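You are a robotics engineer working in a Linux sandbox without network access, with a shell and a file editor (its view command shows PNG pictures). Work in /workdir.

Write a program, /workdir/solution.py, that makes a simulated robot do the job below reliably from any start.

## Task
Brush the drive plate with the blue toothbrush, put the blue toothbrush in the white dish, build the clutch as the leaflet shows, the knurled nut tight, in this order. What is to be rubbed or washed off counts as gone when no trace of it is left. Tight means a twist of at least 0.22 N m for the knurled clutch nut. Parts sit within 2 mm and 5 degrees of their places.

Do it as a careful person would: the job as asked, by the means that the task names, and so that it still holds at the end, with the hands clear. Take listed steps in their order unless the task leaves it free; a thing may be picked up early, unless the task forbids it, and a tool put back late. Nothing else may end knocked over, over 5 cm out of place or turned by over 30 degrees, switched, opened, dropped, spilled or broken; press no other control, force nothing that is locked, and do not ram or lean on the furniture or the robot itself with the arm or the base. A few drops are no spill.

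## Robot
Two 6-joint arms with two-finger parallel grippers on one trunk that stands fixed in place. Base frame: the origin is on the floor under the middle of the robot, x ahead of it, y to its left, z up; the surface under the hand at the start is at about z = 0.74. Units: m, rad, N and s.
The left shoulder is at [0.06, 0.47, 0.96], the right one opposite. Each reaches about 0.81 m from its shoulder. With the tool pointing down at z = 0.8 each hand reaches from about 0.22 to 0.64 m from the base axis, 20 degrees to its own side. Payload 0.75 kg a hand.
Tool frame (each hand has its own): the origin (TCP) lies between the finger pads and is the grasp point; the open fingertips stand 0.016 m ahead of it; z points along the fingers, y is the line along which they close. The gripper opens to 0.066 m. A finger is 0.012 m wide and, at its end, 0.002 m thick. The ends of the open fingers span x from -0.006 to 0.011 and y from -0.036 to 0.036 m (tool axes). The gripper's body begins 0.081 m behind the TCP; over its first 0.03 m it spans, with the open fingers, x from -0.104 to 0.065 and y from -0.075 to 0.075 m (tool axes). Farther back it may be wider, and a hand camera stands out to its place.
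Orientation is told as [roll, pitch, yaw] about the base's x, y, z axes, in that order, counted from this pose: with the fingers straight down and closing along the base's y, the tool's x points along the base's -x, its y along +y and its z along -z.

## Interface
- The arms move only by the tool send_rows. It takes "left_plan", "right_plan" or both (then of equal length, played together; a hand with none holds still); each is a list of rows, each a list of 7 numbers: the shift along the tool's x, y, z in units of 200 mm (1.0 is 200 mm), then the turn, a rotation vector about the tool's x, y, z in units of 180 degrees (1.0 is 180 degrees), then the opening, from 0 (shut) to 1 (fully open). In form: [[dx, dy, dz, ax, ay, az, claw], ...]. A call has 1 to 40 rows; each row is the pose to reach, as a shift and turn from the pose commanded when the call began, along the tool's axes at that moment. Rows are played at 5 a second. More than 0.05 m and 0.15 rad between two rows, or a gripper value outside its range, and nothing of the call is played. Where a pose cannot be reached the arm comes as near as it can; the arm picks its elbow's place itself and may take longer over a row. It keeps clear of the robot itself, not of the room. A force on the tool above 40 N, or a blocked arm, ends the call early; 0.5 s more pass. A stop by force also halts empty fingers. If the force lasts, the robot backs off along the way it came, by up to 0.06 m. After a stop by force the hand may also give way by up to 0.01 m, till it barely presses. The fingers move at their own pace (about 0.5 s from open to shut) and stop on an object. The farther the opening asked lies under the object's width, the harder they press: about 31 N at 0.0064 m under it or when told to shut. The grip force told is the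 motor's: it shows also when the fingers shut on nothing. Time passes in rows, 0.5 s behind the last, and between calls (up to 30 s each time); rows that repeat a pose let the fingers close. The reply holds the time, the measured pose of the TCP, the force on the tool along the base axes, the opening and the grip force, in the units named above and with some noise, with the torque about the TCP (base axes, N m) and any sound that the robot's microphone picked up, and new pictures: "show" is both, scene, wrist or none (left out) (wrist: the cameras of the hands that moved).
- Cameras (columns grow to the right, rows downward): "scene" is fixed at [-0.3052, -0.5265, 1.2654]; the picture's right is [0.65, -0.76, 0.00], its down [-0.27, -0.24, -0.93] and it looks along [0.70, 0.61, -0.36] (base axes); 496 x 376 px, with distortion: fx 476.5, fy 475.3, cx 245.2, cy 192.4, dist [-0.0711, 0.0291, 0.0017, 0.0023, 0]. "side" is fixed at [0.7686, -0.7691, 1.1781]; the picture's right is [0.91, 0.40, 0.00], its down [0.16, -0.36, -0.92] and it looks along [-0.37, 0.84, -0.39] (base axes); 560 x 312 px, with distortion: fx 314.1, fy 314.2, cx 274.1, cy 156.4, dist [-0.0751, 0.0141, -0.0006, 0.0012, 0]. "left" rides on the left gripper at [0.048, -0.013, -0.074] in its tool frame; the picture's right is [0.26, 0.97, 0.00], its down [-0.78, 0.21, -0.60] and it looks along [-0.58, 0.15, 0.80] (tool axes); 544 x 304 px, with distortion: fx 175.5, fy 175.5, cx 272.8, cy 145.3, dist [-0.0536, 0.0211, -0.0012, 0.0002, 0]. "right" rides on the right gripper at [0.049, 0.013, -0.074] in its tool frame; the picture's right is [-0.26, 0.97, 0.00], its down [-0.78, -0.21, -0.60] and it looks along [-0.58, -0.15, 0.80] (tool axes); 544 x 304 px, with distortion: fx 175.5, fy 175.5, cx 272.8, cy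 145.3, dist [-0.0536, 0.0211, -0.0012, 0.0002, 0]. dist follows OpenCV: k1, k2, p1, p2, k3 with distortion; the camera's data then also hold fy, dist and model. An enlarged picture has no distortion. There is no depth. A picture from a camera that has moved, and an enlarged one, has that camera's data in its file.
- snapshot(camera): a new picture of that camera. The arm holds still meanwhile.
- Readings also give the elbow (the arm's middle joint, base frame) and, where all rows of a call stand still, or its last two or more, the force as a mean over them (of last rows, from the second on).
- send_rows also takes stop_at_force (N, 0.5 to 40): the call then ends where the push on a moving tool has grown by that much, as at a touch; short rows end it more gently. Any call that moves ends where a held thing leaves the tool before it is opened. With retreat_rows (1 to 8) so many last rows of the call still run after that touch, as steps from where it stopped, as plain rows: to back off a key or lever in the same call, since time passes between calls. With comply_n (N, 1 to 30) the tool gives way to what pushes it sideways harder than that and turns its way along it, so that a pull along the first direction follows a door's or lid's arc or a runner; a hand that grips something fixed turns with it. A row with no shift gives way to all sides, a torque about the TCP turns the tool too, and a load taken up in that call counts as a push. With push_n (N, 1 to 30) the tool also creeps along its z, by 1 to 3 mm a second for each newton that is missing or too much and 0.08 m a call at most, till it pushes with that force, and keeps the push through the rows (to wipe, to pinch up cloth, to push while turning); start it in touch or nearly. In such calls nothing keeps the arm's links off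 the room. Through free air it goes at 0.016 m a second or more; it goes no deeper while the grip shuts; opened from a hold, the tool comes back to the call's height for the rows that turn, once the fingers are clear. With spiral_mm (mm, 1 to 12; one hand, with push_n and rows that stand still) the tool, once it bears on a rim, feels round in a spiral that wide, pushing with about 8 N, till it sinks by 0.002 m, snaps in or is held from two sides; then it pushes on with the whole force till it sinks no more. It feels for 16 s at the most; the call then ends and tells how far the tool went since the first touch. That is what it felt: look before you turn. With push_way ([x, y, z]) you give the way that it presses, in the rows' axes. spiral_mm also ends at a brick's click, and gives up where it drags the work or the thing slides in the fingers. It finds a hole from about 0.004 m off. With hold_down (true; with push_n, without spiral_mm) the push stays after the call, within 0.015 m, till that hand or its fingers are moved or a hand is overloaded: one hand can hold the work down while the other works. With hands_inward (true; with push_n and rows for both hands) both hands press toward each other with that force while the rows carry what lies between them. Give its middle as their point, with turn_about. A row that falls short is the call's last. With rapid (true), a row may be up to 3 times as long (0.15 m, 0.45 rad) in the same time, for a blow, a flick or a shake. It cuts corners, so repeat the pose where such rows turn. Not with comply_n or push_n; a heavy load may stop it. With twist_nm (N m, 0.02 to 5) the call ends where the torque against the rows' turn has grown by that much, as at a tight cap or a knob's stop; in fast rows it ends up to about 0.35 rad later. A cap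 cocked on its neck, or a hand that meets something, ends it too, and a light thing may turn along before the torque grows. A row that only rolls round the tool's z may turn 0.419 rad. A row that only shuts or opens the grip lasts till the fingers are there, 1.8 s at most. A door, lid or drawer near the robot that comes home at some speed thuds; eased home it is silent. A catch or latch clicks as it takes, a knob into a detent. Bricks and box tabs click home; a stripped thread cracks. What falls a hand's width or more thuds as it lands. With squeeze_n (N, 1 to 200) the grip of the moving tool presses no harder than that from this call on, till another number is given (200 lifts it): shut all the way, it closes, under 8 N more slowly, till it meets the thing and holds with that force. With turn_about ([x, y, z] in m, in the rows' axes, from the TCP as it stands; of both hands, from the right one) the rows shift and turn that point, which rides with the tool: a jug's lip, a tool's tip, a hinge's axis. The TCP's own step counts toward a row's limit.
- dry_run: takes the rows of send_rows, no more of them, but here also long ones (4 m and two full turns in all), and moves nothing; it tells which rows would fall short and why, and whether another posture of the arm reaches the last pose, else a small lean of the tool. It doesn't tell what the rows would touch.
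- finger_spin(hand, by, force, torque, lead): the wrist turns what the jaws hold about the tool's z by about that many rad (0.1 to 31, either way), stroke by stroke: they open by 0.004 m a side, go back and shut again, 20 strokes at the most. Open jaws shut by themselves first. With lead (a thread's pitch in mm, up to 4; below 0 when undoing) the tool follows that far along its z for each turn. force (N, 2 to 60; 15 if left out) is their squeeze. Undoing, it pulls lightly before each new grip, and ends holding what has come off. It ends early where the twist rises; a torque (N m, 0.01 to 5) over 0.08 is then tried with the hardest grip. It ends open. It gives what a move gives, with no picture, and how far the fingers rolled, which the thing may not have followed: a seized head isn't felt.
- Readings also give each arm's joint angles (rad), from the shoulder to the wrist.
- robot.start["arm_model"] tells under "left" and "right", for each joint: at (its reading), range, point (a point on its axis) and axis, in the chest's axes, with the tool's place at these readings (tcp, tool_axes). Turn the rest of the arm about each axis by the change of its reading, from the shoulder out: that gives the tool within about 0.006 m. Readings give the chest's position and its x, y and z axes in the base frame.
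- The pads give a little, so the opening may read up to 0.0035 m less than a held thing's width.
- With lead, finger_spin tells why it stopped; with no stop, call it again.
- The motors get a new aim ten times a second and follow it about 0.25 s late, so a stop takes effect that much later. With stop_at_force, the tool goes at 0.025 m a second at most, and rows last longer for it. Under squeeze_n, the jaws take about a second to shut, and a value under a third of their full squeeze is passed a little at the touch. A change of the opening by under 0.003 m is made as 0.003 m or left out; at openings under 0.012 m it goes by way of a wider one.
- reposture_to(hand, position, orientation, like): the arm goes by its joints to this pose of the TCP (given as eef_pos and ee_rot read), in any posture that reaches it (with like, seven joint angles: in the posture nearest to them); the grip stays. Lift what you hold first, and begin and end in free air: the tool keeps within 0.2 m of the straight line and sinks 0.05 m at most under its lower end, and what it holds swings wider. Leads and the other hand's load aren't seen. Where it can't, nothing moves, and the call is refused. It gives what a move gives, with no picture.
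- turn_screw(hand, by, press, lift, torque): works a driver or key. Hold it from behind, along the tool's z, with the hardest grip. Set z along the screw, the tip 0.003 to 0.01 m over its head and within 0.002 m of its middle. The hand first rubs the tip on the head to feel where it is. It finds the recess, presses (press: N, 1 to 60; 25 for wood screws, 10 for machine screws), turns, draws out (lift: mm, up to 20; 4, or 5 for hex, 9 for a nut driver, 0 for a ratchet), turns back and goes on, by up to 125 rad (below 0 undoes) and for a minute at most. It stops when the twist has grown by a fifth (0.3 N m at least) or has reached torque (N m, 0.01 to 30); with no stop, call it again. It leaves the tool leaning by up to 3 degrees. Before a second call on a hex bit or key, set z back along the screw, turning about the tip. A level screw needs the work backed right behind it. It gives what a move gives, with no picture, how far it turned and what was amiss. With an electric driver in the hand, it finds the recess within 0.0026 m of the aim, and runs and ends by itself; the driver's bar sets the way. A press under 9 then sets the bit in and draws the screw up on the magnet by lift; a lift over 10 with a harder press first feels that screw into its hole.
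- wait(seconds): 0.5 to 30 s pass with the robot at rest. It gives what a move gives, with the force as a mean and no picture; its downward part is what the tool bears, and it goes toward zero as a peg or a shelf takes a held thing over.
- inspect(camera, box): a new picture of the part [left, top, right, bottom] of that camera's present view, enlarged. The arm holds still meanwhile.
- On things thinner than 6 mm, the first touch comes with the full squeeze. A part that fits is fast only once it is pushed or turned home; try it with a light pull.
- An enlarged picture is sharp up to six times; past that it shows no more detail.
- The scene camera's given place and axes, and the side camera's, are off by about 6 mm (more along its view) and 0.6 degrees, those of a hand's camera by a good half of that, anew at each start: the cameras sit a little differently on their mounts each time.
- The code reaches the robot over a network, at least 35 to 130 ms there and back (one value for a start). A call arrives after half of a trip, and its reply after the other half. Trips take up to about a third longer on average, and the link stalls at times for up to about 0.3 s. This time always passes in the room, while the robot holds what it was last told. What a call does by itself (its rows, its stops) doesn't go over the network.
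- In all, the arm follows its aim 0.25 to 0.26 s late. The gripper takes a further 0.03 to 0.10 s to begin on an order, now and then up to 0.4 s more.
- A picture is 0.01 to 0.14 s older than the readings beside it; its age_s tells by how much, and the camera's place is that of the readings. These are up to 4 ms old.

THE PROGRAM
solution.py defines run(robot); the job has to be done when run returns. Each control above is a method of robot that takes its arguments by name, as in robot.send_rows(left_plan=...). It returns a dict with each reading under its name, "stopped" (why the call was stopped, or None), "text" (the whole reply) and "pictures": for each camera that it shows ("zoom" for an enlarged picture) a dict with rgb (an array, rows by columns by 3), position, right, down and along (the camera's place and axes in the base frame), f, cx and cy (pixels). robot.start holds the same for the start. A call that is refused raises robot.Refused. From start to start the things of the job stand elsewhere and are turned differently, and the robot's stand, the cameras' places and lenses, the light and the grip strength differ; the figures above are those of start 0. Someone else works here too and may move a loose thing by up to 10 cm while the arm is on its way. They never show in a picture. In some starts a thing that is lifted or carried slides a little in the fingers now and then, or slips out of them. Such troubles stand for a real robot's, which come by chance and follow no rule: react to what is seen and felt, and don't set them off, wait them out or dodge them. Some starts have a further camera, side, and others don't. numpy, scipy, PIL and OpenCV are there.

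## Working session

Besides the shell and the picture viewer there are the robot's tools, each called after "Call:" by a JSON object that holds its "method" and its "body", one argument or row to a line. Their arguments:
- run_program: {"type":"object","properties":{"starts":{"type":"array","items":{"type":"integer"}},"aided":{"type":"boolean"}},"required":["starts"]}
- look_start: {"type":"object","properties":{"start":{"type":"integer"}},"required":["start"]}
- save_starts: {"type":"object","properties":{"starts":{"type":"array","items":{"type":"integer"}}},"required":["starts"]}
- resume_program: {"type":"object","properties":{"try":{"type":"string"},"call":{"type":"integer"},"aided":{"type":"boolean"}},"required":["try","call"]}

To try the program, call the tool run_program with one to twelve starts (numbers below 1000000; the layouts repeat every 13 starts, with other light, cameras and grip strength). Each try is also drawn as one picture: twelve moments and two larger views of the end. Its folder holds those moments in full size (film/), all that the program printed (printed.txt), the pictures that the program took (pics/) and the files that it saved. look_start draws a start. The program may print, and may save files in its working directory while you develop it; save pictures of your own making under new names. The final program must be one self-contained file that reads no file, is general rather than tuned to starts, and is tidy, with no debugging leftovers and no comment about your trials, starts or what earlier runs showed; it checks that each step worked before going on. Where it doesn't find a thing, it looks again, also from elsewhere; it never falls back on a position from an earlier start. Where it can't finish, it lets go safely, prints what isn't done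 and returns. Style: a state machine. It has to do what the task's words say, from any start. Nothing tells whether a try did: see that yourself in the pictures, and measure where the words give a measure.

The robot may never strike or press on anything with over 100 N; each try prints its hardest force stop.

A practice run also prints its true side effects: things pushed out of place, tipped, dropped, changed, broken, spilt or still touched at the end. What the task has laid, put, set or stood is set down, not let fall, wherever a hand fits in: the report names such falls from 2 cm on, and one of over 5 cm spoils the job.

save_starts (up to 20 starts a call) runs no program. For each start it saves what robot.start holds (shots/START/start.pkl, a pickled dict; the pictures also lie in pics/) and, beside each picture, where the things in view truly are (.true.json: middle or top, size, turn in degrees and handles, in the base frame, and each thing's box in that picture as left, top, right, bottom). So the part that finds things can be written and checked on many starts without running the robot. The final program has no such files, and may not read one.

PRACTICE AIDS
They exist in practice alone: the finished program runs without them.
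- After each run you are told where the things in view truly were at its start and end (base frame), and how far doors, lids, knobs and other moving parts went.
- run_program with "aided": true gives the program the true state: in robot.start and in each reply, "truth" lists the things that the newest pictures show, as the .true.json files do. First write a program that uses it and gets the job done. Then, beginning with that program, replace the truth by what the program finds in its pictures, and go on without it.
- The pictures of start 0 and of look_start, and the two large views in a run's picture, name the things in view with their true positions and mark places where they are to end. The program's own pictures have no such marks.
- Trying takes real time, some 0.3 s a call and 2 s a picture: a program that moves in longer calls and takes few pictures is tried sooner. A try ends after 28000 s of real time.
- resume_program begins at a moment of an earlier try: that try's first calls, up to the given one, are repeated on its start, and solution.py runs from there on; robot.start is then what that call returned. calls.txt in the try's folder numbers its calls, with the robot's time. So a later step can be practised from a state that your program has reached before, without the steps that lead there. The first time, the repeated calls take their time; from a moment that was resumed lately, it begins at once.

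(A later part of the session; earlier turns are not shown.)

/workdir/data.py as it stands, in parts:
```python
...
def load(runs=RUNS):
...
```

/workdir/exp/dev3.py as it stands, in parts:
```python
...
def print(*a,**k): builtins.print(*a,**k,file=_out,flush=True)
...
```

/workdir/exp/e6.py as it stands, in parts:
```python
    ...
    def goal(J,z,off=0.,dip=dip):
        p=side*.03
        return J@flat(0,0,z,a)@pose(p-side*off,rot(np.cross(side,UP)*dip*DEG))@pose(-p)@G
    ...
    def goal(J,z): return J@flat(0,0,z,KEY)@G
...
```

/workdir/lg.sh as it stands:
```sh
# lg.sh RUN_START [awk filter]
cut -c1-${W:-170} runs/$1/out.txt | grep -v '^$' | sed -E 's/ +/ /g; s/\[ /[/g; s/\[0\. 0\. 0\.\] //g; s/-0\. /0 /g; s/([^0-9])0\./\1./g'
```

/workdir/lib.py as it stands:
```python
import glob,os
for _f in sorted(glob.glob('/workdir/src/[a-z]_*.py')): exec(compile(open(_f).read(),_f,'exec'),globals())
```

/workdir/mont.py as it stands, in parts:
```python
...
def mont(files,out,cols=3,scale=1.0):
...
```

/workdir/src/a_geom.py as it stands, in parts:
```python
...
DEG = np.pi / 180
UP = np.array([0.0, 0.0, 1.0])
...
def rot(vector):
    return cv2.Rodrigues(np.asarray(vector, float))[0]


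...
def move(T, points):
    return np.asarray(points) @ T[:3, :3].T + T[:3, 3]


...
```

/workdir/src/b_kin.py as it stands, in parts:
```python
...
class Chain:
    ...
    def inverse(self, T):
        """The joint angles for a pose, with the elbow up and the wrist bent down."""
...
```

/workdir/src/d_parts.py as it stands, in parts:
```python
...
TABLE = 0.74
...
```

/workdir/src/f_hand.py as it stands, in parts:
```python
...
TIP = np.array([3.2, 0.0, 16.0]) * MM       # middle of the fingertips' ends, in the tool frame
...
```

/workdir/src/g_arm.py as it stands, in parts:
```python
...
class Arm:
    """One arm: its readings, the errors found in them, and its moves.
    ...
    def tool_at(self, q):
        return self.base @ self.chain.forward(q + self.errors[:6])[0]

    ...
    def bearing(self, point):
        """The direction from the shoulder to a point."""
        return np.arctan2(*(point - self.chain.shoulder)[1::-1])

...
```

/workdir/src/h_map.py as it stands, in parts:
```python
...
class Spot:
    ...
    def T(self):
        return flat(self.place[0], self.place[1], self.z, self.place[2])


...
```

View /workdir/v/a.png

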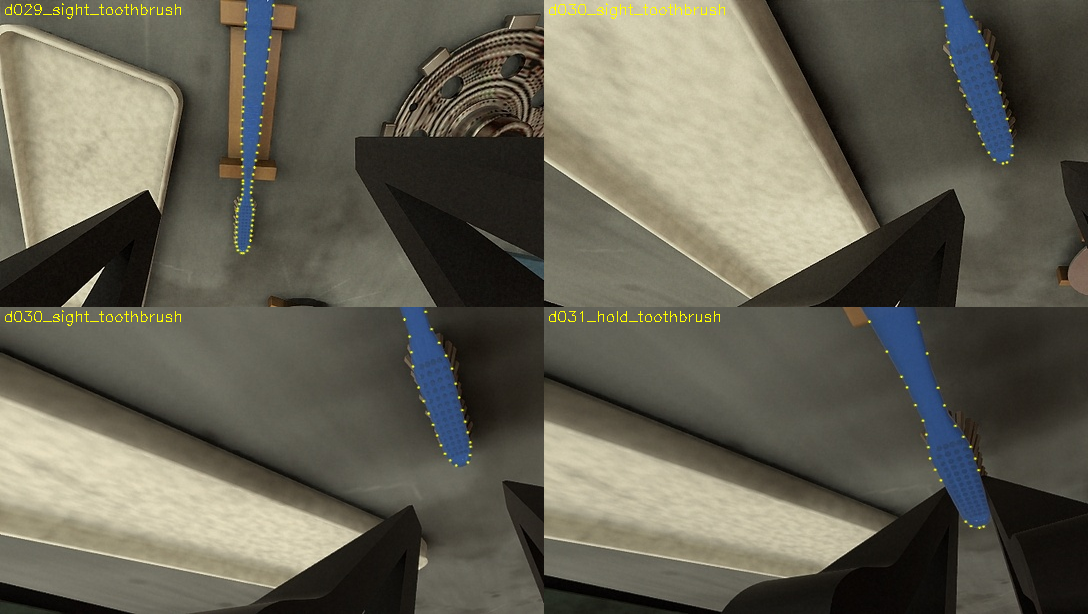

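```bash
cd /workdir && sed -i 's/^cut -c1-\(.*\) runs\/\$1\/out.txt |/cut -c1-\1 runs\/$1\/out.txt | sed -E "s\/ *TEXT stops so far: [0-9]+$\/\/" |/' lg.sh && cat lg.sh && sed -i "s/r'stops so far: \\\\d+, the hardest at \\\\d+ N'/r'stops so far: \\\\d+(, the hardest at \\\\d+ N)?'/" exp/dev3.py && grep -n 'stops so far' exp/dev3.py | cut -c1-200; python3 - <<'EOF'
import pickle,numpy as np
np.set_printoptions(precision=2,suppress=True,linewidth=170)
for s in (104,105,109,111):
    L=pickle.load(open(f'/workdir/runs/024_start{s}/log.pkl','rb'))
    for h,e in L['errors'].items(): print(s,h,np.degrees(e[:6]),e[6:9]*1e3,np.degrees(e[9:11]),e[11:14]*1e3,np.degrees(e[14:]))
EOF
ls runs/024_start105 runs/024_start105/film; sh lg.sh 024_start109 | awk '/==|Trouble|TEXT|turn|tint|stroke|^ [0-9.-]+\/|closed|grip|hold tooth|set |Error|File/' | awk 'NR>2' | head -n 80
```

```text
# lg.sh RUN_START [awk filter]
cut -c1-${W:-170} runs/$1/out.txt | sed -E "s/ *TEXT stops so far: [0-9]+$//" | grep -v '^$' | sed -E 's/ +/ /g; s/\[ /[/g; s/\[0\. 0\. 0\.\] //g; s/-0\. /0 /g; s/([^0-9])0\./\1./g'
21:        odd=[l for l in reply.get('text','').split('\n') if l and not re.fullmatch(r'stops so far: \d+(, the hardest at \d+ N)?',l) and not l.startswith(('time','left_','right_','chest','left joint
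104 left [-0.76 -0.63  0.2   2.35 -0.36 -0.34] [-0.   -0.    1.28] [-0.18  0.55] [-2.28  0.14 -1.99] [ 0.14 -0.05 -0.24]
104 right [-0.78 -0.18  0.02  1.95  0.47  1.68] [ 0.   -0.    0.22] [0.11 0.14] [-1.16  0.69 -2.91] [-0.29  0.05  0.35]
105 left [ 0.69 -0.15  0.09 -1.9  -0.25  0.28] [ 0.    0.   -1.52] [-0.35  0.21] [-0.81  3.87 -1.82] [-0.39  0.19 -0.18]
105 right [ 1.03  1.61 -2.06 -4.02  0.88 -0.26] [ 0.    0.   -4.66] [-0.27 -0.07] [0.86 5.07 3.21] [-0.38 -0.3   0.6 ]
109 left [ 0.99  0.19 -0.09 -3.38 -0.22 -0.48] [-0.   -0.   -0.87] [ 0.12 -0.31] [0.45 0.68 3.42] [0.04 0.02 0.14]
109 right [-0.68 -0.32 -0.38  2.16  0.45 -0.16] [-0.    0.   -2.68] [0.18 0.16] [-3.79 -0.39 -1.45] [-0.25  0.19 -0.07]
111 left [ 1.67 -0.35  0.09 -4.62  0.89  0.22] [0.   0.   0.13] [0.18 0.27] [1.22 0.53 2.49] [-0.02  0.    0.08]
111 right [ 2.69  0.01 -0.07 -5.25 -0.78  4.68] [-0.    0.   -2.09] [-0.12 -0.1 ] [ 1.01 -0.07 -3.82] [-0.05  0.07 -0.06]
runs/024_start105:
calls.txt
d000_survey.jpg
d001_survey.jpg
d002_survey.jpg
d003_survey.jpg
d004_survey.jpg
d005_survey.jpg
d006_survey.jpg
d007_survey.jpg
d008_survey.jpg
d009_survey.jpg
d010_sight_jig.jpg
d011_sight_jig.jpg
d012_sight_jig.jpg
d013_sight_jig.jpg
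d014_sight_jig.jpg
d015_sight_driveplate.jpg
d016_survey.jpg
d017_survey.jpg
d018_survey.jpg
d019_survey.jpg
d020_survey.jpg
d021_survey.jpg
d022_survey.jpg
d023_sight_driveplate.jpg
d024_sight_driveplate.jpg
d025_sight_driveplate.jpg
d026_sight_driveplate.jpg
d027_sight_driveplate.jpg
d028_sight_driveplate.jpg
d029_sight_toothbrush.jpg
d030_sight_toothbrush.jpg
d031_sight_toothbrush.jpg
d032_sight_toothbrush.jpg
d033_sight_toothbrush.jpg
d034_sight_toothbrush.jpg
d035_sight_toothbrush.jpg
d036_sight_toothbrush.jpg
d037_sight_toothbrush.jpg
d038_sight_toothbrush.jpg
d039_sight_toothbrush.jpg
d040_sight_toothbrush.jpg
d041_sight_toothbrush.jpg
d042_sight_toothbrush.jpg
d043_sight_toothbrush.jpg
d044_sight_toothbrush.jpg
d045_sight_toothbrush.jpg
d046_sight_toothbrush.jpg
d047_sight_toothbrush.jpg
d048_sight_toothbrush.jpg
film
film.png
log.pkl
out.txt
pics
printed.txt
solution.py

runs/024_start105/film:
00_0s.png
01_26s.png
02_55s.png
03_78s.png
04_102s.png
05_133s.png
06_164s.png
07_218s.png
08_260s.png
09_309s.png
10_388s.png
11_455s.png
== survey t=212 cpu 11 
== take_brush t=212 cpu 16 
== stage_plate t=212 cpu 16 
== shift t=212 cpu 16 
 grip left t 0 h 13 s.546 w28 
 closed [-.6 .5 -.4] [-.6 .3 1.9] w29.6
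 set [.9 -.4 0 ] [1.3 -1.6 -1.2] w29.6
== take_brush t=249 cpu 24 
 grip right t25 h -49 s.521 w12 
 closed [1.4 1.9 1.5] [-3. -3.6 -.5] w11.0
 35 hold toothbrush .57 .85 39 [-.6 -.2 1.8 -.2 . .4] w11.0 wide .90 T(417,-87,45) d[0 3 -1] y-7/-7 t177
== rub t=291 cpu 25 
 37 hold toothbrush .55 .94 44 [.5 -.1 .3 .1 -.4 .2] w11.0 wide .98 T(354,-77,107) d[0 2 -1] y62/62 t152
 stroke want 18 at 18 r46 half 16 t13 h 40 s.565
 1.6/13.6 1.6/.8 .8/2.0 -.0/3.0 -.8/2.1 -1.6/4.9 -1.6/8.6 -1.6/4.1 -1.6/2.1 -2.4/7.7 -2.4/5.6 -2.4/15.4 -2.4/3.9
== rub t=346 cpu 25 
 39 hold toothbrush .39 .22 11 [1.9 6.2 -.8 -.1 -.9 -9. ] w11.0 wide .90 T(349,-80,87) d[-1 10 14] y62/53 t167
 stroke want 64 at 63 r46 half 20 t 6 h -39 s.580
 1.6/14.7 1.6/21.8 1.6/20.4 1.6/20.8 1.6/19.5 1.6/21.2 1.6/21.4 1.6/19.6 1.6/22.4 1.6/25.8 1.6/21.7 1.6/24.4 1.6/21.2
== rub t=416 cpu 26 
 41 hold toothbrush .38 .42 20 [.7 3.8 1.6 .1 .9 -3.8] w10.6 wide .96 T(343,-74,72) d[-3 5 19] y62/57 t175
 stroke want 108 at 109 r42 half 16 t 2 h -39 s.574
 1.6/8.0 1.6/6.8 1.6/1.0 .8/-1.4 -.0/-.9 -.8/-2.7 -1.6/-2.7 -2.4/-2.6 -3.2/-2.2 -4.0/-2.0 -4.8/-1.9 -5.6/-1.2 -6.4/-2.1 -7.2/-1.5 -8.0/-1.8 -8.8/-2.5 -9.6/-1.5Trouble
== recover t=467 cpu 27 
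 42 hold toothbrush .27 .10 5 [.7 -17.1 1.7 -.1 1. 19.6] w10.6 wide .31 T(199,38,98) d[-4 -16 -29] y27/44 t144
== rub t=469 cpu 28 
 44 hold toothbrush .24 .30 16 [.4 -15.5 1.5 . .8 16.2] w10.6 wide .39 T(338,-57,107) d[7 -15 -28] y62/76 t145
 stroke want 108 at 108 r42 half 13 t 2 h -19 s.575
 1.6/11.7 1.6/10.7 1.6/5.6 1.6/11.8 1.6/13.1 1.6/4.1 1.6/10.3 1.6/20.8 1.6/12.4
== rub t=516 cpu 29 
 46 hold toothbrush .35 .10 5 [2. -13.9 1.5 0 .6 17.3] w10.6 wide .39 T(343,-60,101) d[8 -8 -21] y66/80 t153
 stroke want 154 at 153 r42 half 16 t 2 h 1 s.546
 1.6/1.2 .8/.1 -.0/.5 -.8/.2 -1.6/9.2 -1.6/18.5 -1.6/1.5 -2.4/1.2 -3.2/.3 -4.0/7.9 -4.0/6.5 -4.0/-.8 -4.8/.9 -5.6/1.2 -6.4/.8 -7.2/.8 -8.0/2.1 -8.8/.1 -9.6/8.
== recover t=577 cpu 30 
 47 hold toothbrush .50 .90 44 [1.4 .2 -1.3 .1 -.6 -.2] w10.6 wide .92 T(215,-38,56) d[0 1 11] y72/70 t178
== rub t=580 cpu 31 
 49 hold toothbrush .50 .90 44 [1.4 -.4 -1. .1 -.4 .1] w10.6 wide .90 T(338,-59,68) d[-1 2 10] y65/63 t178
 stroke want 154 at 154 r42 half 16 t 3 h 1 s.554
 1.6/-.4 .8/.2 -.0/-1.4 -.8/-1.0 -1.6/-.9 -2.4/-1.2 -3.2/-1.1 -4.0/-.5 -4.8/-1.6 -5.6/-.4 -6.4/-2.7 -7.2/-1.7 -8.0/.5 -8.8/-.9 -9.6/-1.4Trouble: the bristles do
== recover t=617 cpu 32 
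 50 hold toothbrush .50 .86 42 [.5 .3 1.4 .2 .5 -.3] w10.6 wide .86 T(221,-39,60) d[0 2 10] y71/69 t179
== rub t=620 cpu 32 
 52 hold toothbrush .49 .86 42 [1.1 0 -.2 .1 -.4 .2] w10.6 wide .86 T(341,-59,69) d[-1 1 10] y65/63 t178
 stroke want 154 at 154 r42 half 16 t 3 h 1 s.555
 1.6/-.1 .8/-1.0 -.0/-.2 -.8/-.7 -1.6/-1.0 -2.4/-.4 -3.2/-.9 -4.0/-.7 -4.8/-1.6 -5.6/-.2 -6.4/-1.0 -7.2/-1.2 -8.0/-1.2 -8.8/2.2 -9.6/.0Trouble: the bristles do
== recover t=658 cpu 33 
 53 hold toothbrush .50 .90 45 [.5 -.1 1.5 .1 .5 . ] w10.6 wide .92 T(221,-36,65) d[0 2 9] y71/70 t178
== rub t=660 cpu 34 
 55 hold toothbrush .49 .92 45 [1.2 0 -.4 .1 -.2 .1] w10.6 wide .90 T(339,-58,70) d[0 1 9] y65/63 t178
 57 hold toothbrush .51 .84 43 [-.4 -.2 1.1 . .5 .2] w10.6 wide .86 T(540,-224,24) d[-2 5 8] y-16/-17 t166
 set [-.2 .3 .2] [-.5 -.2 2.3] w10.6
== take_brush t=684 cpu 35 
 grip right t30 h -39 s.514 w12 
 closed [1.6 . .5] [2. .1 .3] w10.6
 60 hold toothbrush .55 .98 47 [-.3 -1.2 .1 . .8 1.4] w10.6 wide .98 T(537,-226,42) d[-2 4 2] y-15/-15 t177
== rub t=708 cpu 36 
 62 hold toothbrush .52 .96 45 [1.8 -.4 -.9 . -.9 .2] w10.6 wide .96 T(346,-54,104) d[0 1 0] y65/65 t152
 stroke want 154 at 154 r42 half 16 t13 h -1 s.497
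 1.6/-2.0 .8/-1.5 -.0/.9 -.8/.6 -1.6/1.4 -2.4/.0 -3.2/1.9 -4.0/1.4 TEXT right hand out of reach, approached as far as the arm can: row 5 (row 5: the arm would mee
Trouble: the right arm was stopped.
== recover t=743 cpu 36 
 63 hold toothbrush .44 .34 18 [2.7 7.7 .5 -.1 .3 -10.7] w10.6 wide .88 T(227,-38,46) d[-5 6 20] y68/58 t177
== rub t=745 cpu 37 
 65 hold toothbrush .50 .90 44 [2. -.3 -1.3 .1 -1.2 .3] w10.6 wide .94 T(337,-56,78) d[0 2 5] y64/63 t169
 stroke want 154 at 154 r42 half 16 t 5 h 1 s.529
 1.6/-.4 .8/1.3 -.0/.7 -.8/.2 -1.6/-.2 -2.4/.0 -3.2/-.8 -4.0/1.5 -4.8/.6 -5.6/.0 -6.4/.5 -7.2/.5 -8.0/.6 -8.8/2.4 -9.6/1.0Trouble: the bristles do not bear 
== recover t=788 cpu 38 
 66 hold toothbrush .52 .92 44 [1.6 .1 -2.8 .3 -1.8 -.3] w10.6 wide .92 T(222,-36,56) d[-1 1 11] y71/70 t178
== rub t=791 cpu 38 
 68 hold toothbrush .48 .84 41 [1.1 -.5 -1.3 .1 -.8 .2] w10.6 wide .92 T(340,-58,72) d[0 2 10] y64/63 t177
 stroke want 154 at 154 r42 half 16 t 2 h 1 s.539
 1.6/-1.3 .8/-.6 -.0/-.7 -.8/-.6 -1.6/-.6 -2.4/-.8 -3.2/-1.9 -4.0/-2.9 -4.8/-1.5 -5.6/-1.1 -6.4/.1 -7.2/.2 -8.0/-1.8 -8.8/-.9 -9.6/-.9Trouble: the bristles do
== recover t=830 cpu 39 
 69 hold toothbrush .54 .86 42 [1.5 .2 -1.7 .1 -1.4 . ] w10.6 wide .86 T(222,-37,58) d[-1 1 11] y71/69 t179
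== rub t=832 cpu 39 
 71 hold toothbrush .49 .88 43 [1.4 -.4 -.9 .1 -.7 .2] w10.6 wide .94 T(340,-58,69) d[0 1 10] y65/63 t179
 stroke want 154 at 154 r42 half 16 t 1 h 1 s.548
 1.6/-1.5 .8/-.5 -.0/-.7 -.8/-1.0 -1.6/-.4 -2.4/-.1 -3.2/-.6 -4.0/-.7 -4.8/-1.9 -5.6/-.4 -6.4/.3 -7.2/-.1 -8.0/.8 -8.8/-.8 -9.6/-1.4Trouble: the bristles do
== recover t=870 cpu 40 
 72 hold toothbrush .51 .86 42 [.8 .2 0 .1 -.4 -.2] w10.6 wide .84 T(222,-37,61) d[0 1 10] y71/70 t179
```

```bash
cd /workdir && cat mont.py o5.py; ls runs/024_start111 | sed -n 30,70p | tr '\n' ' '; python3 mont.py 3 0.7 runs/024_start111/d0{32,34,36,38,40,42,44,46,48,49,50,51}_*
```

```text
import sys,cv2,numpy as np,os
def mont(files,out,cols=3,scale=1.0):
    ims=[]
    for f in files:
        im=cv2.imread(f)
        if scale!=1: im=cv2.resize(im,None,fx=scale,fy=scale,interpolation=cv2.INTER_CUBIC if scale>1 else cv2.INTER_AREA)
        cv2.putText(im,os.path.basename(f)[:-4],(3,14),0,0.5,(0,255,255),1)
        ims.append(im)
    h=max(i.shape[0] for i in ims); w=max(i.shape[1] for i in ims)
    ims=[np.pad(i,((0,h-i.shape[0]),(0,w-i.shape[1]),(0,0))) for i in ims]
    while len(ims)%cols: ims.append(ims[0]*0)
    cv2.imwrite(out,np.vstack([np.hstack(ims[i:i+cols]) for i in range(0,len(ims),cols)]))
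if __name__=='__main__':
    mont(sys.argv[3:],'/workdir/v/a.png',int(sys.argv[1]),float(sys.argv[2]))
from lib import *
import pickle,warnings,sys; warnings.simplefilter('ignore')
np.set_printoptions(precision=2,suppress=True,linewidth=170)
def view_of(e):
    t=e['told']; v=View(dict(rgb=e['rgb'],f=e['f'],cx=e['c'][0],cy=e['c'][1],position=t[:3,3],right=t[:3,0],down=t[:3,1],along=t[:3,2])); v.q=e['q']; mask_fingers(v,e['width'],e['M']); return v
def log(r): return pickle.load(open(f'/workdir/runs/{r}/log.pkl','rb'))['log']
def ortho(v,T,z=6.15,half=66,res=.3,hide=True):
    g=np.arange(-half,half,res); X,Y=np.meshgrid(g,-g); P=np.stack([X,Y,X*0+z],-1)*MM; px=v.pixels(move(T,P))
    im=v.sample(px,v.rgb.astype(np.float32)); im[~v.open_at(px)]=np.nan
    if hide: im[PLATE.shape.hides(P.reshape(-1,3)+UP*.003,inv(T)[:3,3],.002).reshape(X.shape)]=np.nan
    return im
def nb(a,s):
    m=np.isfinite(a).astype(np.float32); return np.where(m>0,cv2.GaussianBlur(np.nan_to_num(a),(0,0),s)/cv2.GaussianBlur(m,(0,0),s),np.nan)
g=np.arange(-66,66,.3); X,Y=np.meshgrid(g,-g); RR=np.hypot(X,Y); ring=(RR>26)&(RR<56)
if __name__=='__main__':
    rows=[[],[]]
    for r in sys.argv[1:]:
        E=[e for e in log(r) if e['tag'] in('sight_drive plate','watch')][:8]; O=[ortho(view_of(e),e['Ts'][0]) for e in E]
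        m=np.nanmedian([a/np.nanmean(a[ring],0) for a in O],0); rows[0].append(np.nan_to_num(m*110))
        c=np.nanmedian([(lambda c:c-np.nanmedian(c[ring]))(np.log(nb(a,5)[...,0]+3)-np.log(nb(a,5)[...,2]+3)) for a in O],0); rows[1].append(np.nan_to_num(128+700*c)[...,None]*np.ones(3))
    cv2.imwrite('v/a.png',np.vstack([np.hstack(r) for r in rows])[:,:,::-1].clip(0,255).astype(np.uint8))
d028_sight_driveplate.jpg d029_sight_toothbrush.jpg d030_sight_toothbrush.jpg d031_hold_toothbrush.jpg d032_sight_driveplate.jpg d033_hold_toothbrush.jpg d034_sight_driveplate.jpg d035_hold_toothbrush.jpg d036_sight_driveplate.jpg d037_hold_toothbrush.jpg d038_sight_driveplate.jpg d039_hold_toothbrush.jpg d040_sight_driveplate.jpg d041_hold_toothbrush.jpg d042_sight_driveplate.jpg d043_hold_toothbrush.jpg d044_sight_driveplate.jpg d045_hold_toothbrush.jpg d046_sight_driveplate.jpg d047_hold_toothbrush.jpg d048_sight_driveplate.jpg d049_sight_driveplate.jpg d050_sight_driveplate.jpg d051_sight_driveplate.jpg d052_sight_driveplate.jpg d053_hold_toothbrush.jpg d054_hold_toothbrush.jpg d055_sight_driveplate.jpg d056_hold_toothbrush.jpg d057_sight_driveplate.jpg d058_hold_toothbrush.jpg d059_sight_driveplate.jpg d060_sight_driveplate.jpg d061_sight_driveplate.jpg d062_sight_driveplate.jpg d063_sight_dish.jpg d064_hold_toothbrush.jpg d065_sight_toothbrush.jpg d066_sight_dish.jpg d067_sight_frictiondisc.jpg d068_sight_discrest.jpg 
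```

View /workdir/v/a.png

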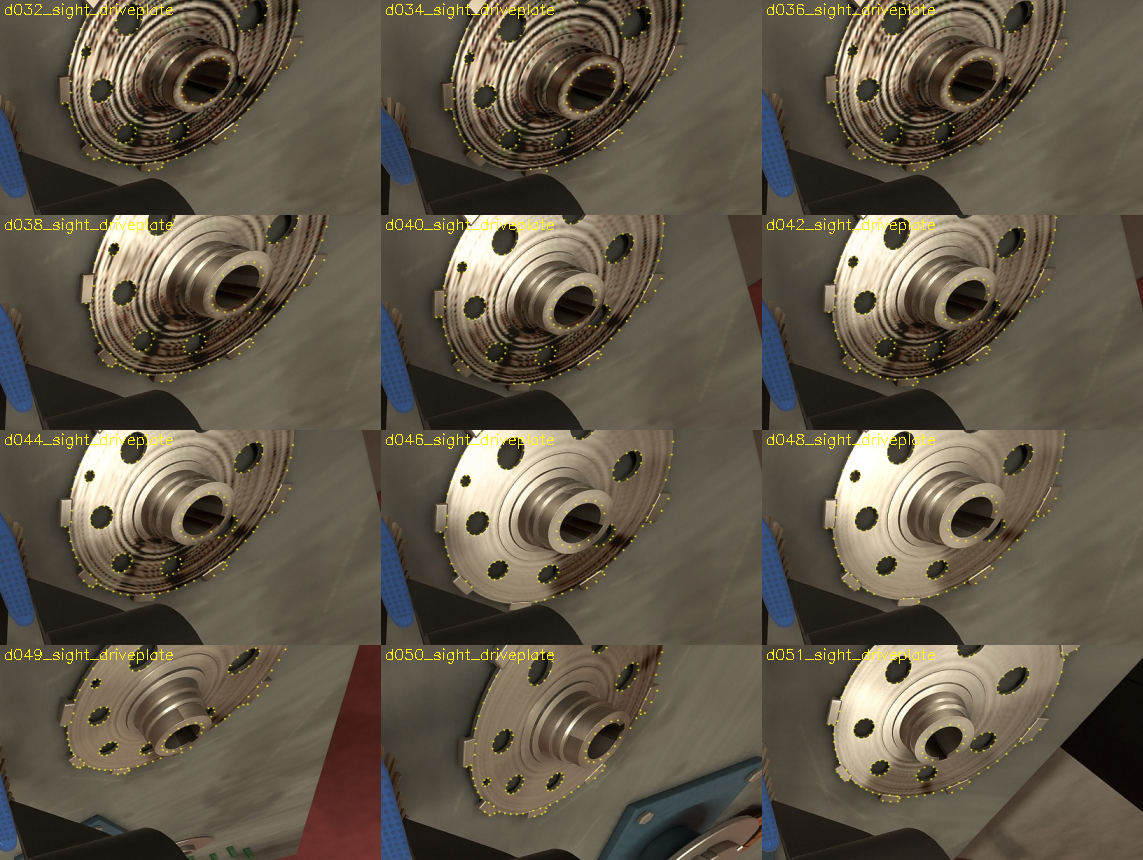

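```bash
cd /workdir && cat > r1.py <<'EOF'
from lib import *
import pickle,sys
np.set_printoptions(precision=1,suppress=True,linewidth=170)
L=pickle.load(open(f'runs/{sys.argv[1]}/log.pkl','rb'))
class R: pass
r=R(); r.start=L['start']; a=Arm(r,'right'); a.errors=L['errors']['right']
t0,t1=float(sys.argv[2]),float(sys.argv[3])
for m in L['moves']:
    if m['hand']=='right' and t0<m['t']<t1:
        g=m['route'][-1]; aim=a.chain.inverse(m['aim']); T,G,A=a.tool_at(m['q']),a.tool_at(g),a.tool_at(aim)
        b=a.bearing(T[:3,3]); Rb=rot(UP*-b)
        print('%.0f %-7s n%2d'%(m['t'],m['by'][:7],len(m['route'])),'aim-q',(aim-m['q'])/DEG,'tool-goal(r,t,z)',Rb@(move(T,TIP)-move(G,TIP))*1e3,'z %.1f aimz %.1f'%((move(T,TIP)[2]-TABLE)*1e3,(move(A,TIP)[2]-TABLE)*1e3),'F',Rb@m['force'])
EOF
python3 r1.py 024_start111 275 415 | cut -c1-170 | sed -E 's/ +/ /g' | awk 'NR<=24 || NR>=26' | head -n 38; echo; python3 r1.py 024_start104 270 330 | sed -E 's/ +/ /g'
```

```text
275 view n18 aim-q [ 0.1 0.5 -0.8 -0.2 0.5 -0. ] tool-goal(r,t,z) [-0.2 -2.7 -2.6] z 60.2 aimz 59.8 F [-7.2 -0.6 -0.4]
280 rub n18 aim-q [ 0.1 0.6 0.1 0. -0.2 -0.1] tool-goal(r,t,z) [ 0.5 -1.8 1.9] z 32.0 aimz 26.5 F [-3.3 -0.7 1.7]
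283 poise n 7 aim-q [ 0.2 0.9 0.4 -0.3 -0.6 0.1] tool-goal(r,t,z) [2. 0.2 5. ] z 25.1 aimz 14.8 F [-3.3 0.8 10.4]
285 poise n 8 aim-q [ 0.2 1.3 0.4 -0.1 -1.2 0. ] tool-goal(r,t,z) [-0.1 -0.6 4.6] z 24.7 aimz 11.6 F [-10.6 -0. 14.5]
287 poise n 8 aim-q [ 0.2 1.6 0.5 0.1 -1.1 0.3] tool-goal(r,t,z) [ 1.6 -1. 4.9] z 25.0 aimz 8.8 F [-5.5 -0.2 16.6]
289 poise n 8 aim-q [ 0.2 1.8 0.6 -0.1 -1.1 0.2] tool-goal(r,t,z) [2.2 0.7 4.8] z 24.8 aimz 5.9 F [-5. -0.4 19.2]
291 g n 6 aim-q [ 1.2 2.3 0.8 0.1 -0.9 0.3] tool-goal(r,t,z) [ 4.5 -9.5 7.1] z 24.7 aimz 0.7 F [-6.1 -2. 23.4]
296 g n18 aim-q [ 1.7 2.2 0.9 0.7 -0.6 -0.3] tool-goal(r,t,z) [ 6.3 -15.7 6.8] z 24.4 aimz 0.7 F [-4.1 -4.1 21.2]
300 g n18 aim-q [ 1.8 2.1 0.9 0.5 -0.3 -0.1] tool-goal(r,t,z) [ 7.2 -16. 6.5] z 24.1 aimz 0.7 F [-8.3 -5.2 22. ]
304 g n18 aim-q [ 1.9 1.7 1.9 0.3 -1.2 0. ] tool-goal(r,t,z) [ 8.6 -16.2 6.3] z 23.9 aimz 0.7 F [-7.8 -3.6 20.9]
308 g n18 aim-q [ 1.8 2. 1. 0.7 -0. -0.5] tool-goal(r,t,z) [ 9. -16.6 6.3] z 23.9 aimz 0.7 F [ 2.7 -3.7 18.7]
312 g n18 aim-q [ 1.9 2. 1.2 0.7 -0.2 -0.4] tool-goal(r,t,z) [ 9. -16.8 6.3] z 23.9 aimz 0.7 F [-0.5 -4.1 17.4]
317 g n18 aim-q [ 1.9 1.8 1.4 0.7 -0.4 -0.3] tool-goal(r,t,z) [ 9.4 -17.6 6.1] z 23.7 aimz 0.7 F [ 0.1 -3.6 19. ]
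321 g n18 aim-q [ 2.1 1.9 1.3 0.4 -0. -0.2] tool-goal(r,t,z) [ 9.9 -17.7 5.9] z 23.5 aimz 0.7 F [-1.4 -3.8 18.4]
325 g n18 aim-q [ 2. 1.9 1.1 0.6 0.2 -0.3] tool-goal(r,t,z) [ 9.8 -17.9 5.8] z 23.4 aimz 0.7 F [-0.3 -4.5 18.6]
330 g n18 aim-q [ 2.1 1.7 1.6 0.5 -0.6 -0.3] tool-goal(r,t,z) [ 9.5 -18. 5.8] z 23.4 aimz 0.7 F [ 1.2 -3.3 18. ]
334 g n18 aim-q [ 2.2 1.8 1.5 0.2 -0.4 -0.1] tool-goal(r,t,z) [ 9.6 -18.1 5.7] z 23.3 aimz 0.7 F [ 3.3 -4.8 17.3]
338 g n18 aim-q [ 2. 1.8 1.4 0.6 -0.3 -0.3] tool-goal(r,t,z) [ 9.5 -18. 5.7] z 23.3 aimz 0.7 F [ 0.5 -4.5 18.3]
342 g n18 aim-q [ 2. 1.8 1.3 0.7 -0.2 -0.5] tool-goal(r,t,z) [ 9.6 -18.1 5.6] z 23.2 aimz 0.7 F [ 4.8 -3.6 19.1]
345 rub n 8 aim-q [-0.1 -1.4 -0.5 -0. 0.2 -0.2] tool-goal(r,t,z) [ -3.8 0.8 -18.2] z 45.0 aimz 60.2 F [ 0.1 0.6 -3.9]
348 view n15 aim-q [-0.1 0.2 0. -0.2 -0.3 -0.1] tool-goal(r,t,z) [ -1.3 1.7 -12.3] z 50.9 aimz 48.5 F [-8.1 -0.1 0.7]
355 rub n24 aim-q [ 0.1 0.7 0.2 0.1 -0.3 0.2] tool-goal(r,t,z) [-0.5 -0.7 1.3] z 24.2 aimz 17.1 F [-0.1 -0.8 1.6]
357 poise n 7 aim-q [ 0.1 0.8 0.6 0.1 -0.8 -0.2] tool-goal(r,t,z) [ 0.8 -0. 2.2] z 15.1 aimz 6.0 F [-1.5 -0.4 7.1]
359 poise n 8 aim-q [ 0.2 1. 0.5 0.1 -0.6 -0.1] tool-goal(r,t,z) [ 0.8 -0.5 1.7] z 14.6 aimz 4.7 F [-2.6 0.4 7.3]
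364 poise n 8 aim-q [ 0.2 1.1 0.6 -0.2 -0.9 0.1] tool-goal(r,t,z) [ 0.1 -0.1 1.6] z 14.5 aimz 2.8 F [-3.6 -0.1 12.1]
366 g n 6 aim-q [ 1.5 1.5 0.7 0.7 -0.7 -0.4] tool-goal(r,t,z) [ 2.7 -12.8 4.2] z 14.6 aimz -0.5 F [-5.4 -3.6 15.4]
370 g n18 aim-q [2.1 1.4 0.7 0.5 0. 0.3] tool-goal(r,t,z) [ 5.1 -17.3 4.1] z 14.5 aimz -0.5 F [-3.7 -5.7 13.8]
374 g n18 aim-q [ 1.8 1.4 0.7 0.5 0. -0.4] tool-goal(r,t,z) [ 4.9 -15.1 4.1] z 14.5 aimz -0.5 F [ 3.4 -4.3 11.1]
378 g n18 aim-q [ 2.2 1.4 0.7 0.4 0. -0.1] tool-goal(r,t,z) [ 5. -17.9 4. ] z 14.4 aimz -0.5 F [ 0.7 -5.4 15.1]
382 g n18 aim-q [ 1.9 1.4 0.7 0.9 -0. -0.5] tool-goal(r,t,z) [ 4.9 -16.4 4.2] z 14.7 aimz -0.5 F [-3.9 -4.7 14.3]
387 g n18 aim-q [ 2.1 1.4 0.6 0.6 0.3 -0.1] tool-goal(r,t,z) [ 5.2 -17.7 3.9] z 14.4 aimz -0.5 F [-0.3 -5.2 13.5]
391 g n18 aim-q [ 1.9 1.4 0.7 0.9 0. -0.6] tool-goal(r,t,z) [ 4.8 -16.6 4. ] z 14.5 aimz -0.5 F [-1.1 -4.2 12.3]
395 g n18 aim-q [ 2. 1.3 0.9 0.3 -0.3 -0.1] tool-goal(r,t,z) [ 5.1 -16.7 4. ] z 14.5 aimz -0.5 F [-2.1 -4.7 12. ]
400 g n18 aim-q [ 2. 1.4 0.7 0.8 0.2 -0.5] tool-goal(r,t,z) [ 5.5 -17.5 4.1] z 14.6 aimz -0.5 F [-1.8 -5. 13.5]
404 g n18 aim-q [ 2. 1.4 0.6 0.8 0.2 -0.6] tool-goal(r,t,z) [ 5.5 -17.5 4.1] z 14.6 aimz -0.5 F [ 3.3 -4.6 14.7]
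408 g n18 aim-q [1.9 1.4 0.7 0.8 0. 0.1] tool-goal(r,t,z) [ 5.1 -16.8 3.9] z 14.4 aimz -0.5 F [-0.2 -3.9 11.8]
412 g n18 aim-q [ 2.4 1.4 0.6 -0.1 0.1 0.6] tool-goal(r,t,z) [ 4.7 -19. 3.9] z 14.4 aimz -0.5 F [ 1.1 -4.8 16.2]
415 rub n 8 aim-q [-0.2 -1. -0.3 -0.1 0.1 -0.3] tool-goal(r,t,z) [-2.6 0.8 -8.1] z 46.2 aimz 56.3 F [ 1.5 -0.5 -3.8]

271 poise n 7 aim-q [-0.1 0.3 0.7 -0.2 -1. 0.2] tool-goal(r,t,z) [-2.4 -0.4 0.1] z 19.5 aimz 12.8 F [-9.5 -0.1 5.1]
273 poise n 8 aim-q [ 0.1 0.3 0.9 -0.5 -0.4 0.7] tool-goal(r,t,z) [ 2. -1.2 0.5] z 20.0 aimz 12.7 F [1.9 0.1 2.4]
276 poise n 8 aim-q [-0.1 0.2 1. -0.2 -0.6 0.2] tool-goal(r,t,z) [0.4 1. 0.1] z 19.5 aimz 12.4 F [-0.1 0. 3.9]
277 g n 6 aim-q [ 1. 0.3 1.1 0.2 -0.4 0.1] tool-goal(r,t,z) [ 2.1 -10.3 1.6] z 18.7 aimz 10.0 F [ 2. -1.7 3.4]
281 g n18 aim-q [ 0.1 0. 0.8 0.1 -0.3 -0. ] tool-goal(r,t,z) [-0.1 -0.8 -2.5] z 14.6 aimz 10.0 F [0.7 0.2 3. ]
283 g n 6 aim-q [ 1. 0.2 0.7 -0.1 -0.2 0. ] tool-goal(r,t,z) [ 0.3 -9.9 -1.6] z 14.6 aimz 9.2 F [-4.8 -1.5 3.6]
287 g n18 aim-q [ 0.1 -0.4 1.7 0. -1.2 0.3] tool-goal(r,t,z) [ 0. -1.1 -1.8] z 14.5 aimz 9.2 F [-9.4 -1.4 1.4]
289 g n 6 aim-q [ 0.5 -0.4 1.9 0.2 -1.4 0.2] tool-goal(r,t,z) [ 0.1 -5.7 -1.2] z 14.2 aimz 8.4 F [-5.5 -1.6 3.5]
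291 g n 6 aim-q [ 1.2 0.1 1.2 0.1 -0.4 0.3] tool-goal(r,t,z) [ 1.5 -12.9 -0.2] z 14.5 aimz 7.6 F [ 0.3 -2.4 5.6]
295 g n18 aim-q [ 0.7 -0.2 1.8 0.1 -0.8 0.5] tool-goal(r,t,z) [ 2.2 -7.3 -0.2] z 14.4 aimz 7.6 F [-6.3 -1.8 3.7]
299 g n18 aim-q [ 0.5 -0.1 1.6 0.1 -0.7 0.2] tool-goal(r,t,z) [ 1.9 -5.7 -0.2] z 14.4 aimz 7.6 F [-5.2 -0.8 3.2]
303 g n18 aim-q [ 0.6 0.1 1.2 0.2 -0.7 0. ] tool-goal(r,t,z) [ 0.6 -6.8 -0.2] z 14.4 aimz 7.6 F [-5.7 -1.5 3.9]
308 g n18 aim-q [ 1. 0. 1.2 0.3 -0.3 -0. ] tool-goal(r,t,z) [ 2.2 -11. -0.1] z 14.6 aimz 7.6 F [ 7.5 -1.4 6. ]
312 g n18 aim-q [ 1.3 0.1 1.1 0.4 -0.3 0.2] tool-goal(r,t,z) [ 1.9 -14.7 0.1] z 14.8 aimz 7.6 F [ 5. -1.9 5.3]
316 g n18 aim-q [ 0.3 -0.1 1.5 0.1 -0.7 0.3] tool-goal(r,t,z) [ 1.8 -2.9 -0.1] z 14.5 aimz 7.6 F [-0.4 0.6 5. ]
318 g n 6 aim-q [ 1. 0.1 1.3 -0.2 -0.7 0.3] tool-goal(r,t,z) [ 1. -10. 0.6] z 14.4 aimz 6.8 F [ 2.2 -1.2 3.9]
322 g n18 aim-q [ 1.4 0.3 0.8 0.3 -0.1 -0.1] tool-goal(r,t,z) [ 1.8 -15.2 0.7] z 14.6 aimz 6.8 F [ 6.3 -1.4 6.5]
324 rub n 7 aim-q [-0.1 -1.6 -0.1 -0.2 0.2 0.1] tool-goal(r,t,z) [-1.9 -0. -8. ] z 46.6 aimz 63.5 F [ 2.5 0.4 -3. ]
327 view n15 aim-q [ 0. -0.5 1.2 -0.2 -0.7 -0.3] tool-goal(r,t,z) [ 0.5 -0.6 -2.5] z 66.6 aimz 65.0 F [-12.5 0.7 -0.3]
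```

```bash
cd /workdir && ls runs/024_start111/film runs/024_start109/film runs/024_start105/film | tr '\n' ' '; python3 - <<'EOF'
import cv2,glob,numpy as np
fs=[f for f in sorted(glob.glob('/workdir/runs/024_start111/film/*'))][3:7]+[f for f in sorted(glob.glob('/workdir/runs/024_start109/film/*'))][5:10]
from mont import mont
mont(fs,'/workdir/v/a.png',3,0.9)
EOF
```

```text
runs/024_start105/film: 00_0s.png 01_26s.png 02_55s.png 03_78s.png 04_102s.png 05_133s.png 06_164s.png 07_218s.png 08_260s.png 09_309s.png 10_388s.png 11_455s.png  runs/024_start109/film: 00_0s.png 01_32s.png 02_75s.png 03_97s.png 04_155s.png 05_208s.png 06_302s.png 07_380s.png 08_525s.png 09_654s.png 10_854s.png 11_946s.png  runs/024_start111/film: 00_0s.png 01_65s.png 02_121s.png 03_198s.png 04_325s.png 05_505s.png 06_826s.png 07_1022s.png 08_1264s.png 09_1556s.png 10_1924s.png 11_2359s.png 
```

View /workdir/v/a.png

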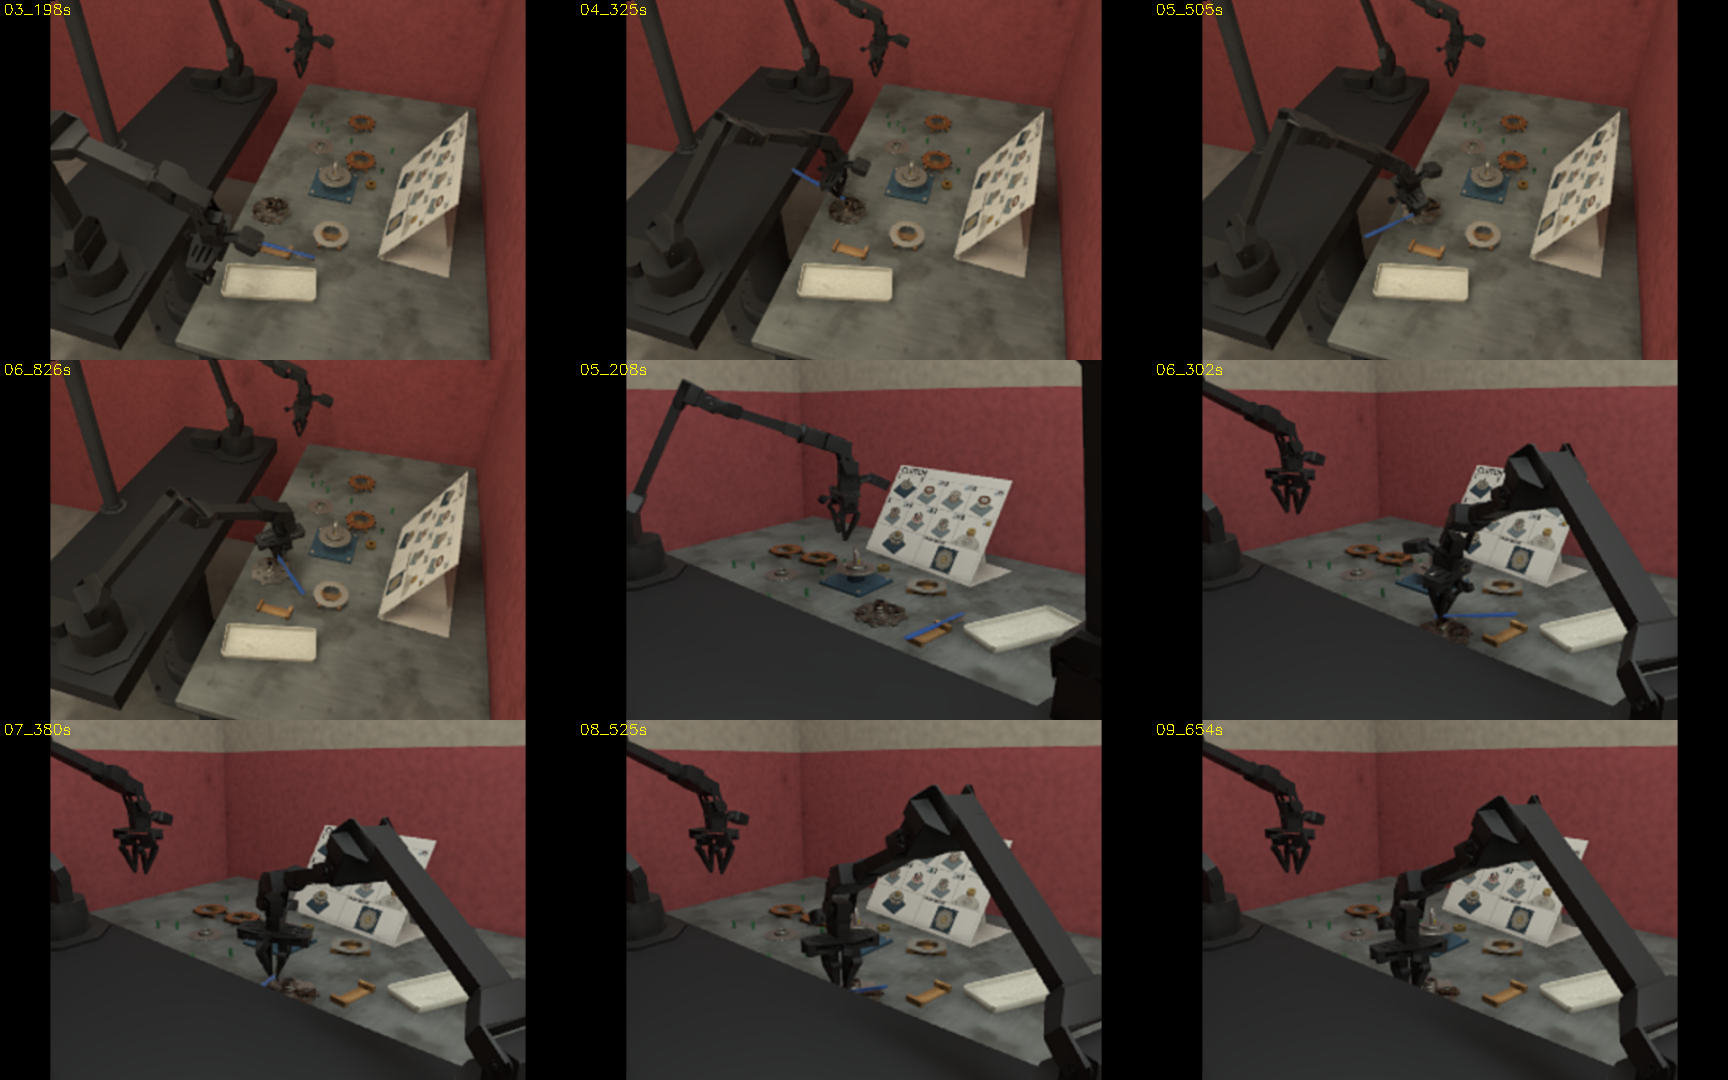

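```bash
cd /workdir && cat > t6.py <<'EOF'
from lib import *
import pickle
ims=[]
for f,c in(('runs/024_start111/log.pkl','scene'),('shots/0/start.pkl','side'),('runs/024_start109/log.pkl','scene'),('shots/0/start.pkl','scene')):
    S=pickle.load(open(f,'rb')); S=S.get('start',S); p=S['pictures'][c]
    R=np.array([p['right'],p['down'],p['along']]); K=np.array([[p['f'],0,p['cx']],[0,p.get('fy',p['f']),p['cy']],[0,0,1]])
    im=cv2.resize((255*(p['rgb'][:,:,::-1]/255.)**.55).astype(np.uint8),None,fx=1.5,fy=1.5,interpolation=cv2.INTER_CUBIC)
    def draw(a,b,col):
        P=(np.linspace(a,b,40)-p['position'])@R.T; P=P[(P[:,2]>.1)&(np.hypot(P[:,0],P[:,1])<1.1*P[:,2])]
        if len(P): 
            for u in cv2.projectPoints(P,np.zeros(3),np.zeros(3),K,np.array(p['dist'],float))[0][:,0]: cv2.circle(im,tuple(np.round(u*1.5).astype(int)),1,col,-1)
    import sys; x,z,y,d=map(float,sys.argv[1:5])
    draw((x,-y,z),(x,y,z),(0,255,255)); draw((x,-y,z-d),(x,y,z-d),(255,255,0)); draw((x,-y,z),(-.2,-y,z),(0,255,255)); draw((x,y,z),(-.2,y,z),(0,255,255))
    ims.append(np.pad(im,((0,564-im.shape[0]),(0,840-im.shape[1]),(0,0))) if im.shape[0]<=564 and im.shape[1]<=840 else cv2.resize(im,(840,564)))
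cv2.imwrite('v/a.png',np.vstack([np.hstack(ims[:2]),np.hstack(ims[2:])]))
EOF
python3 t6.py .18 .833 .6 .04
```

```text
(no output)
```

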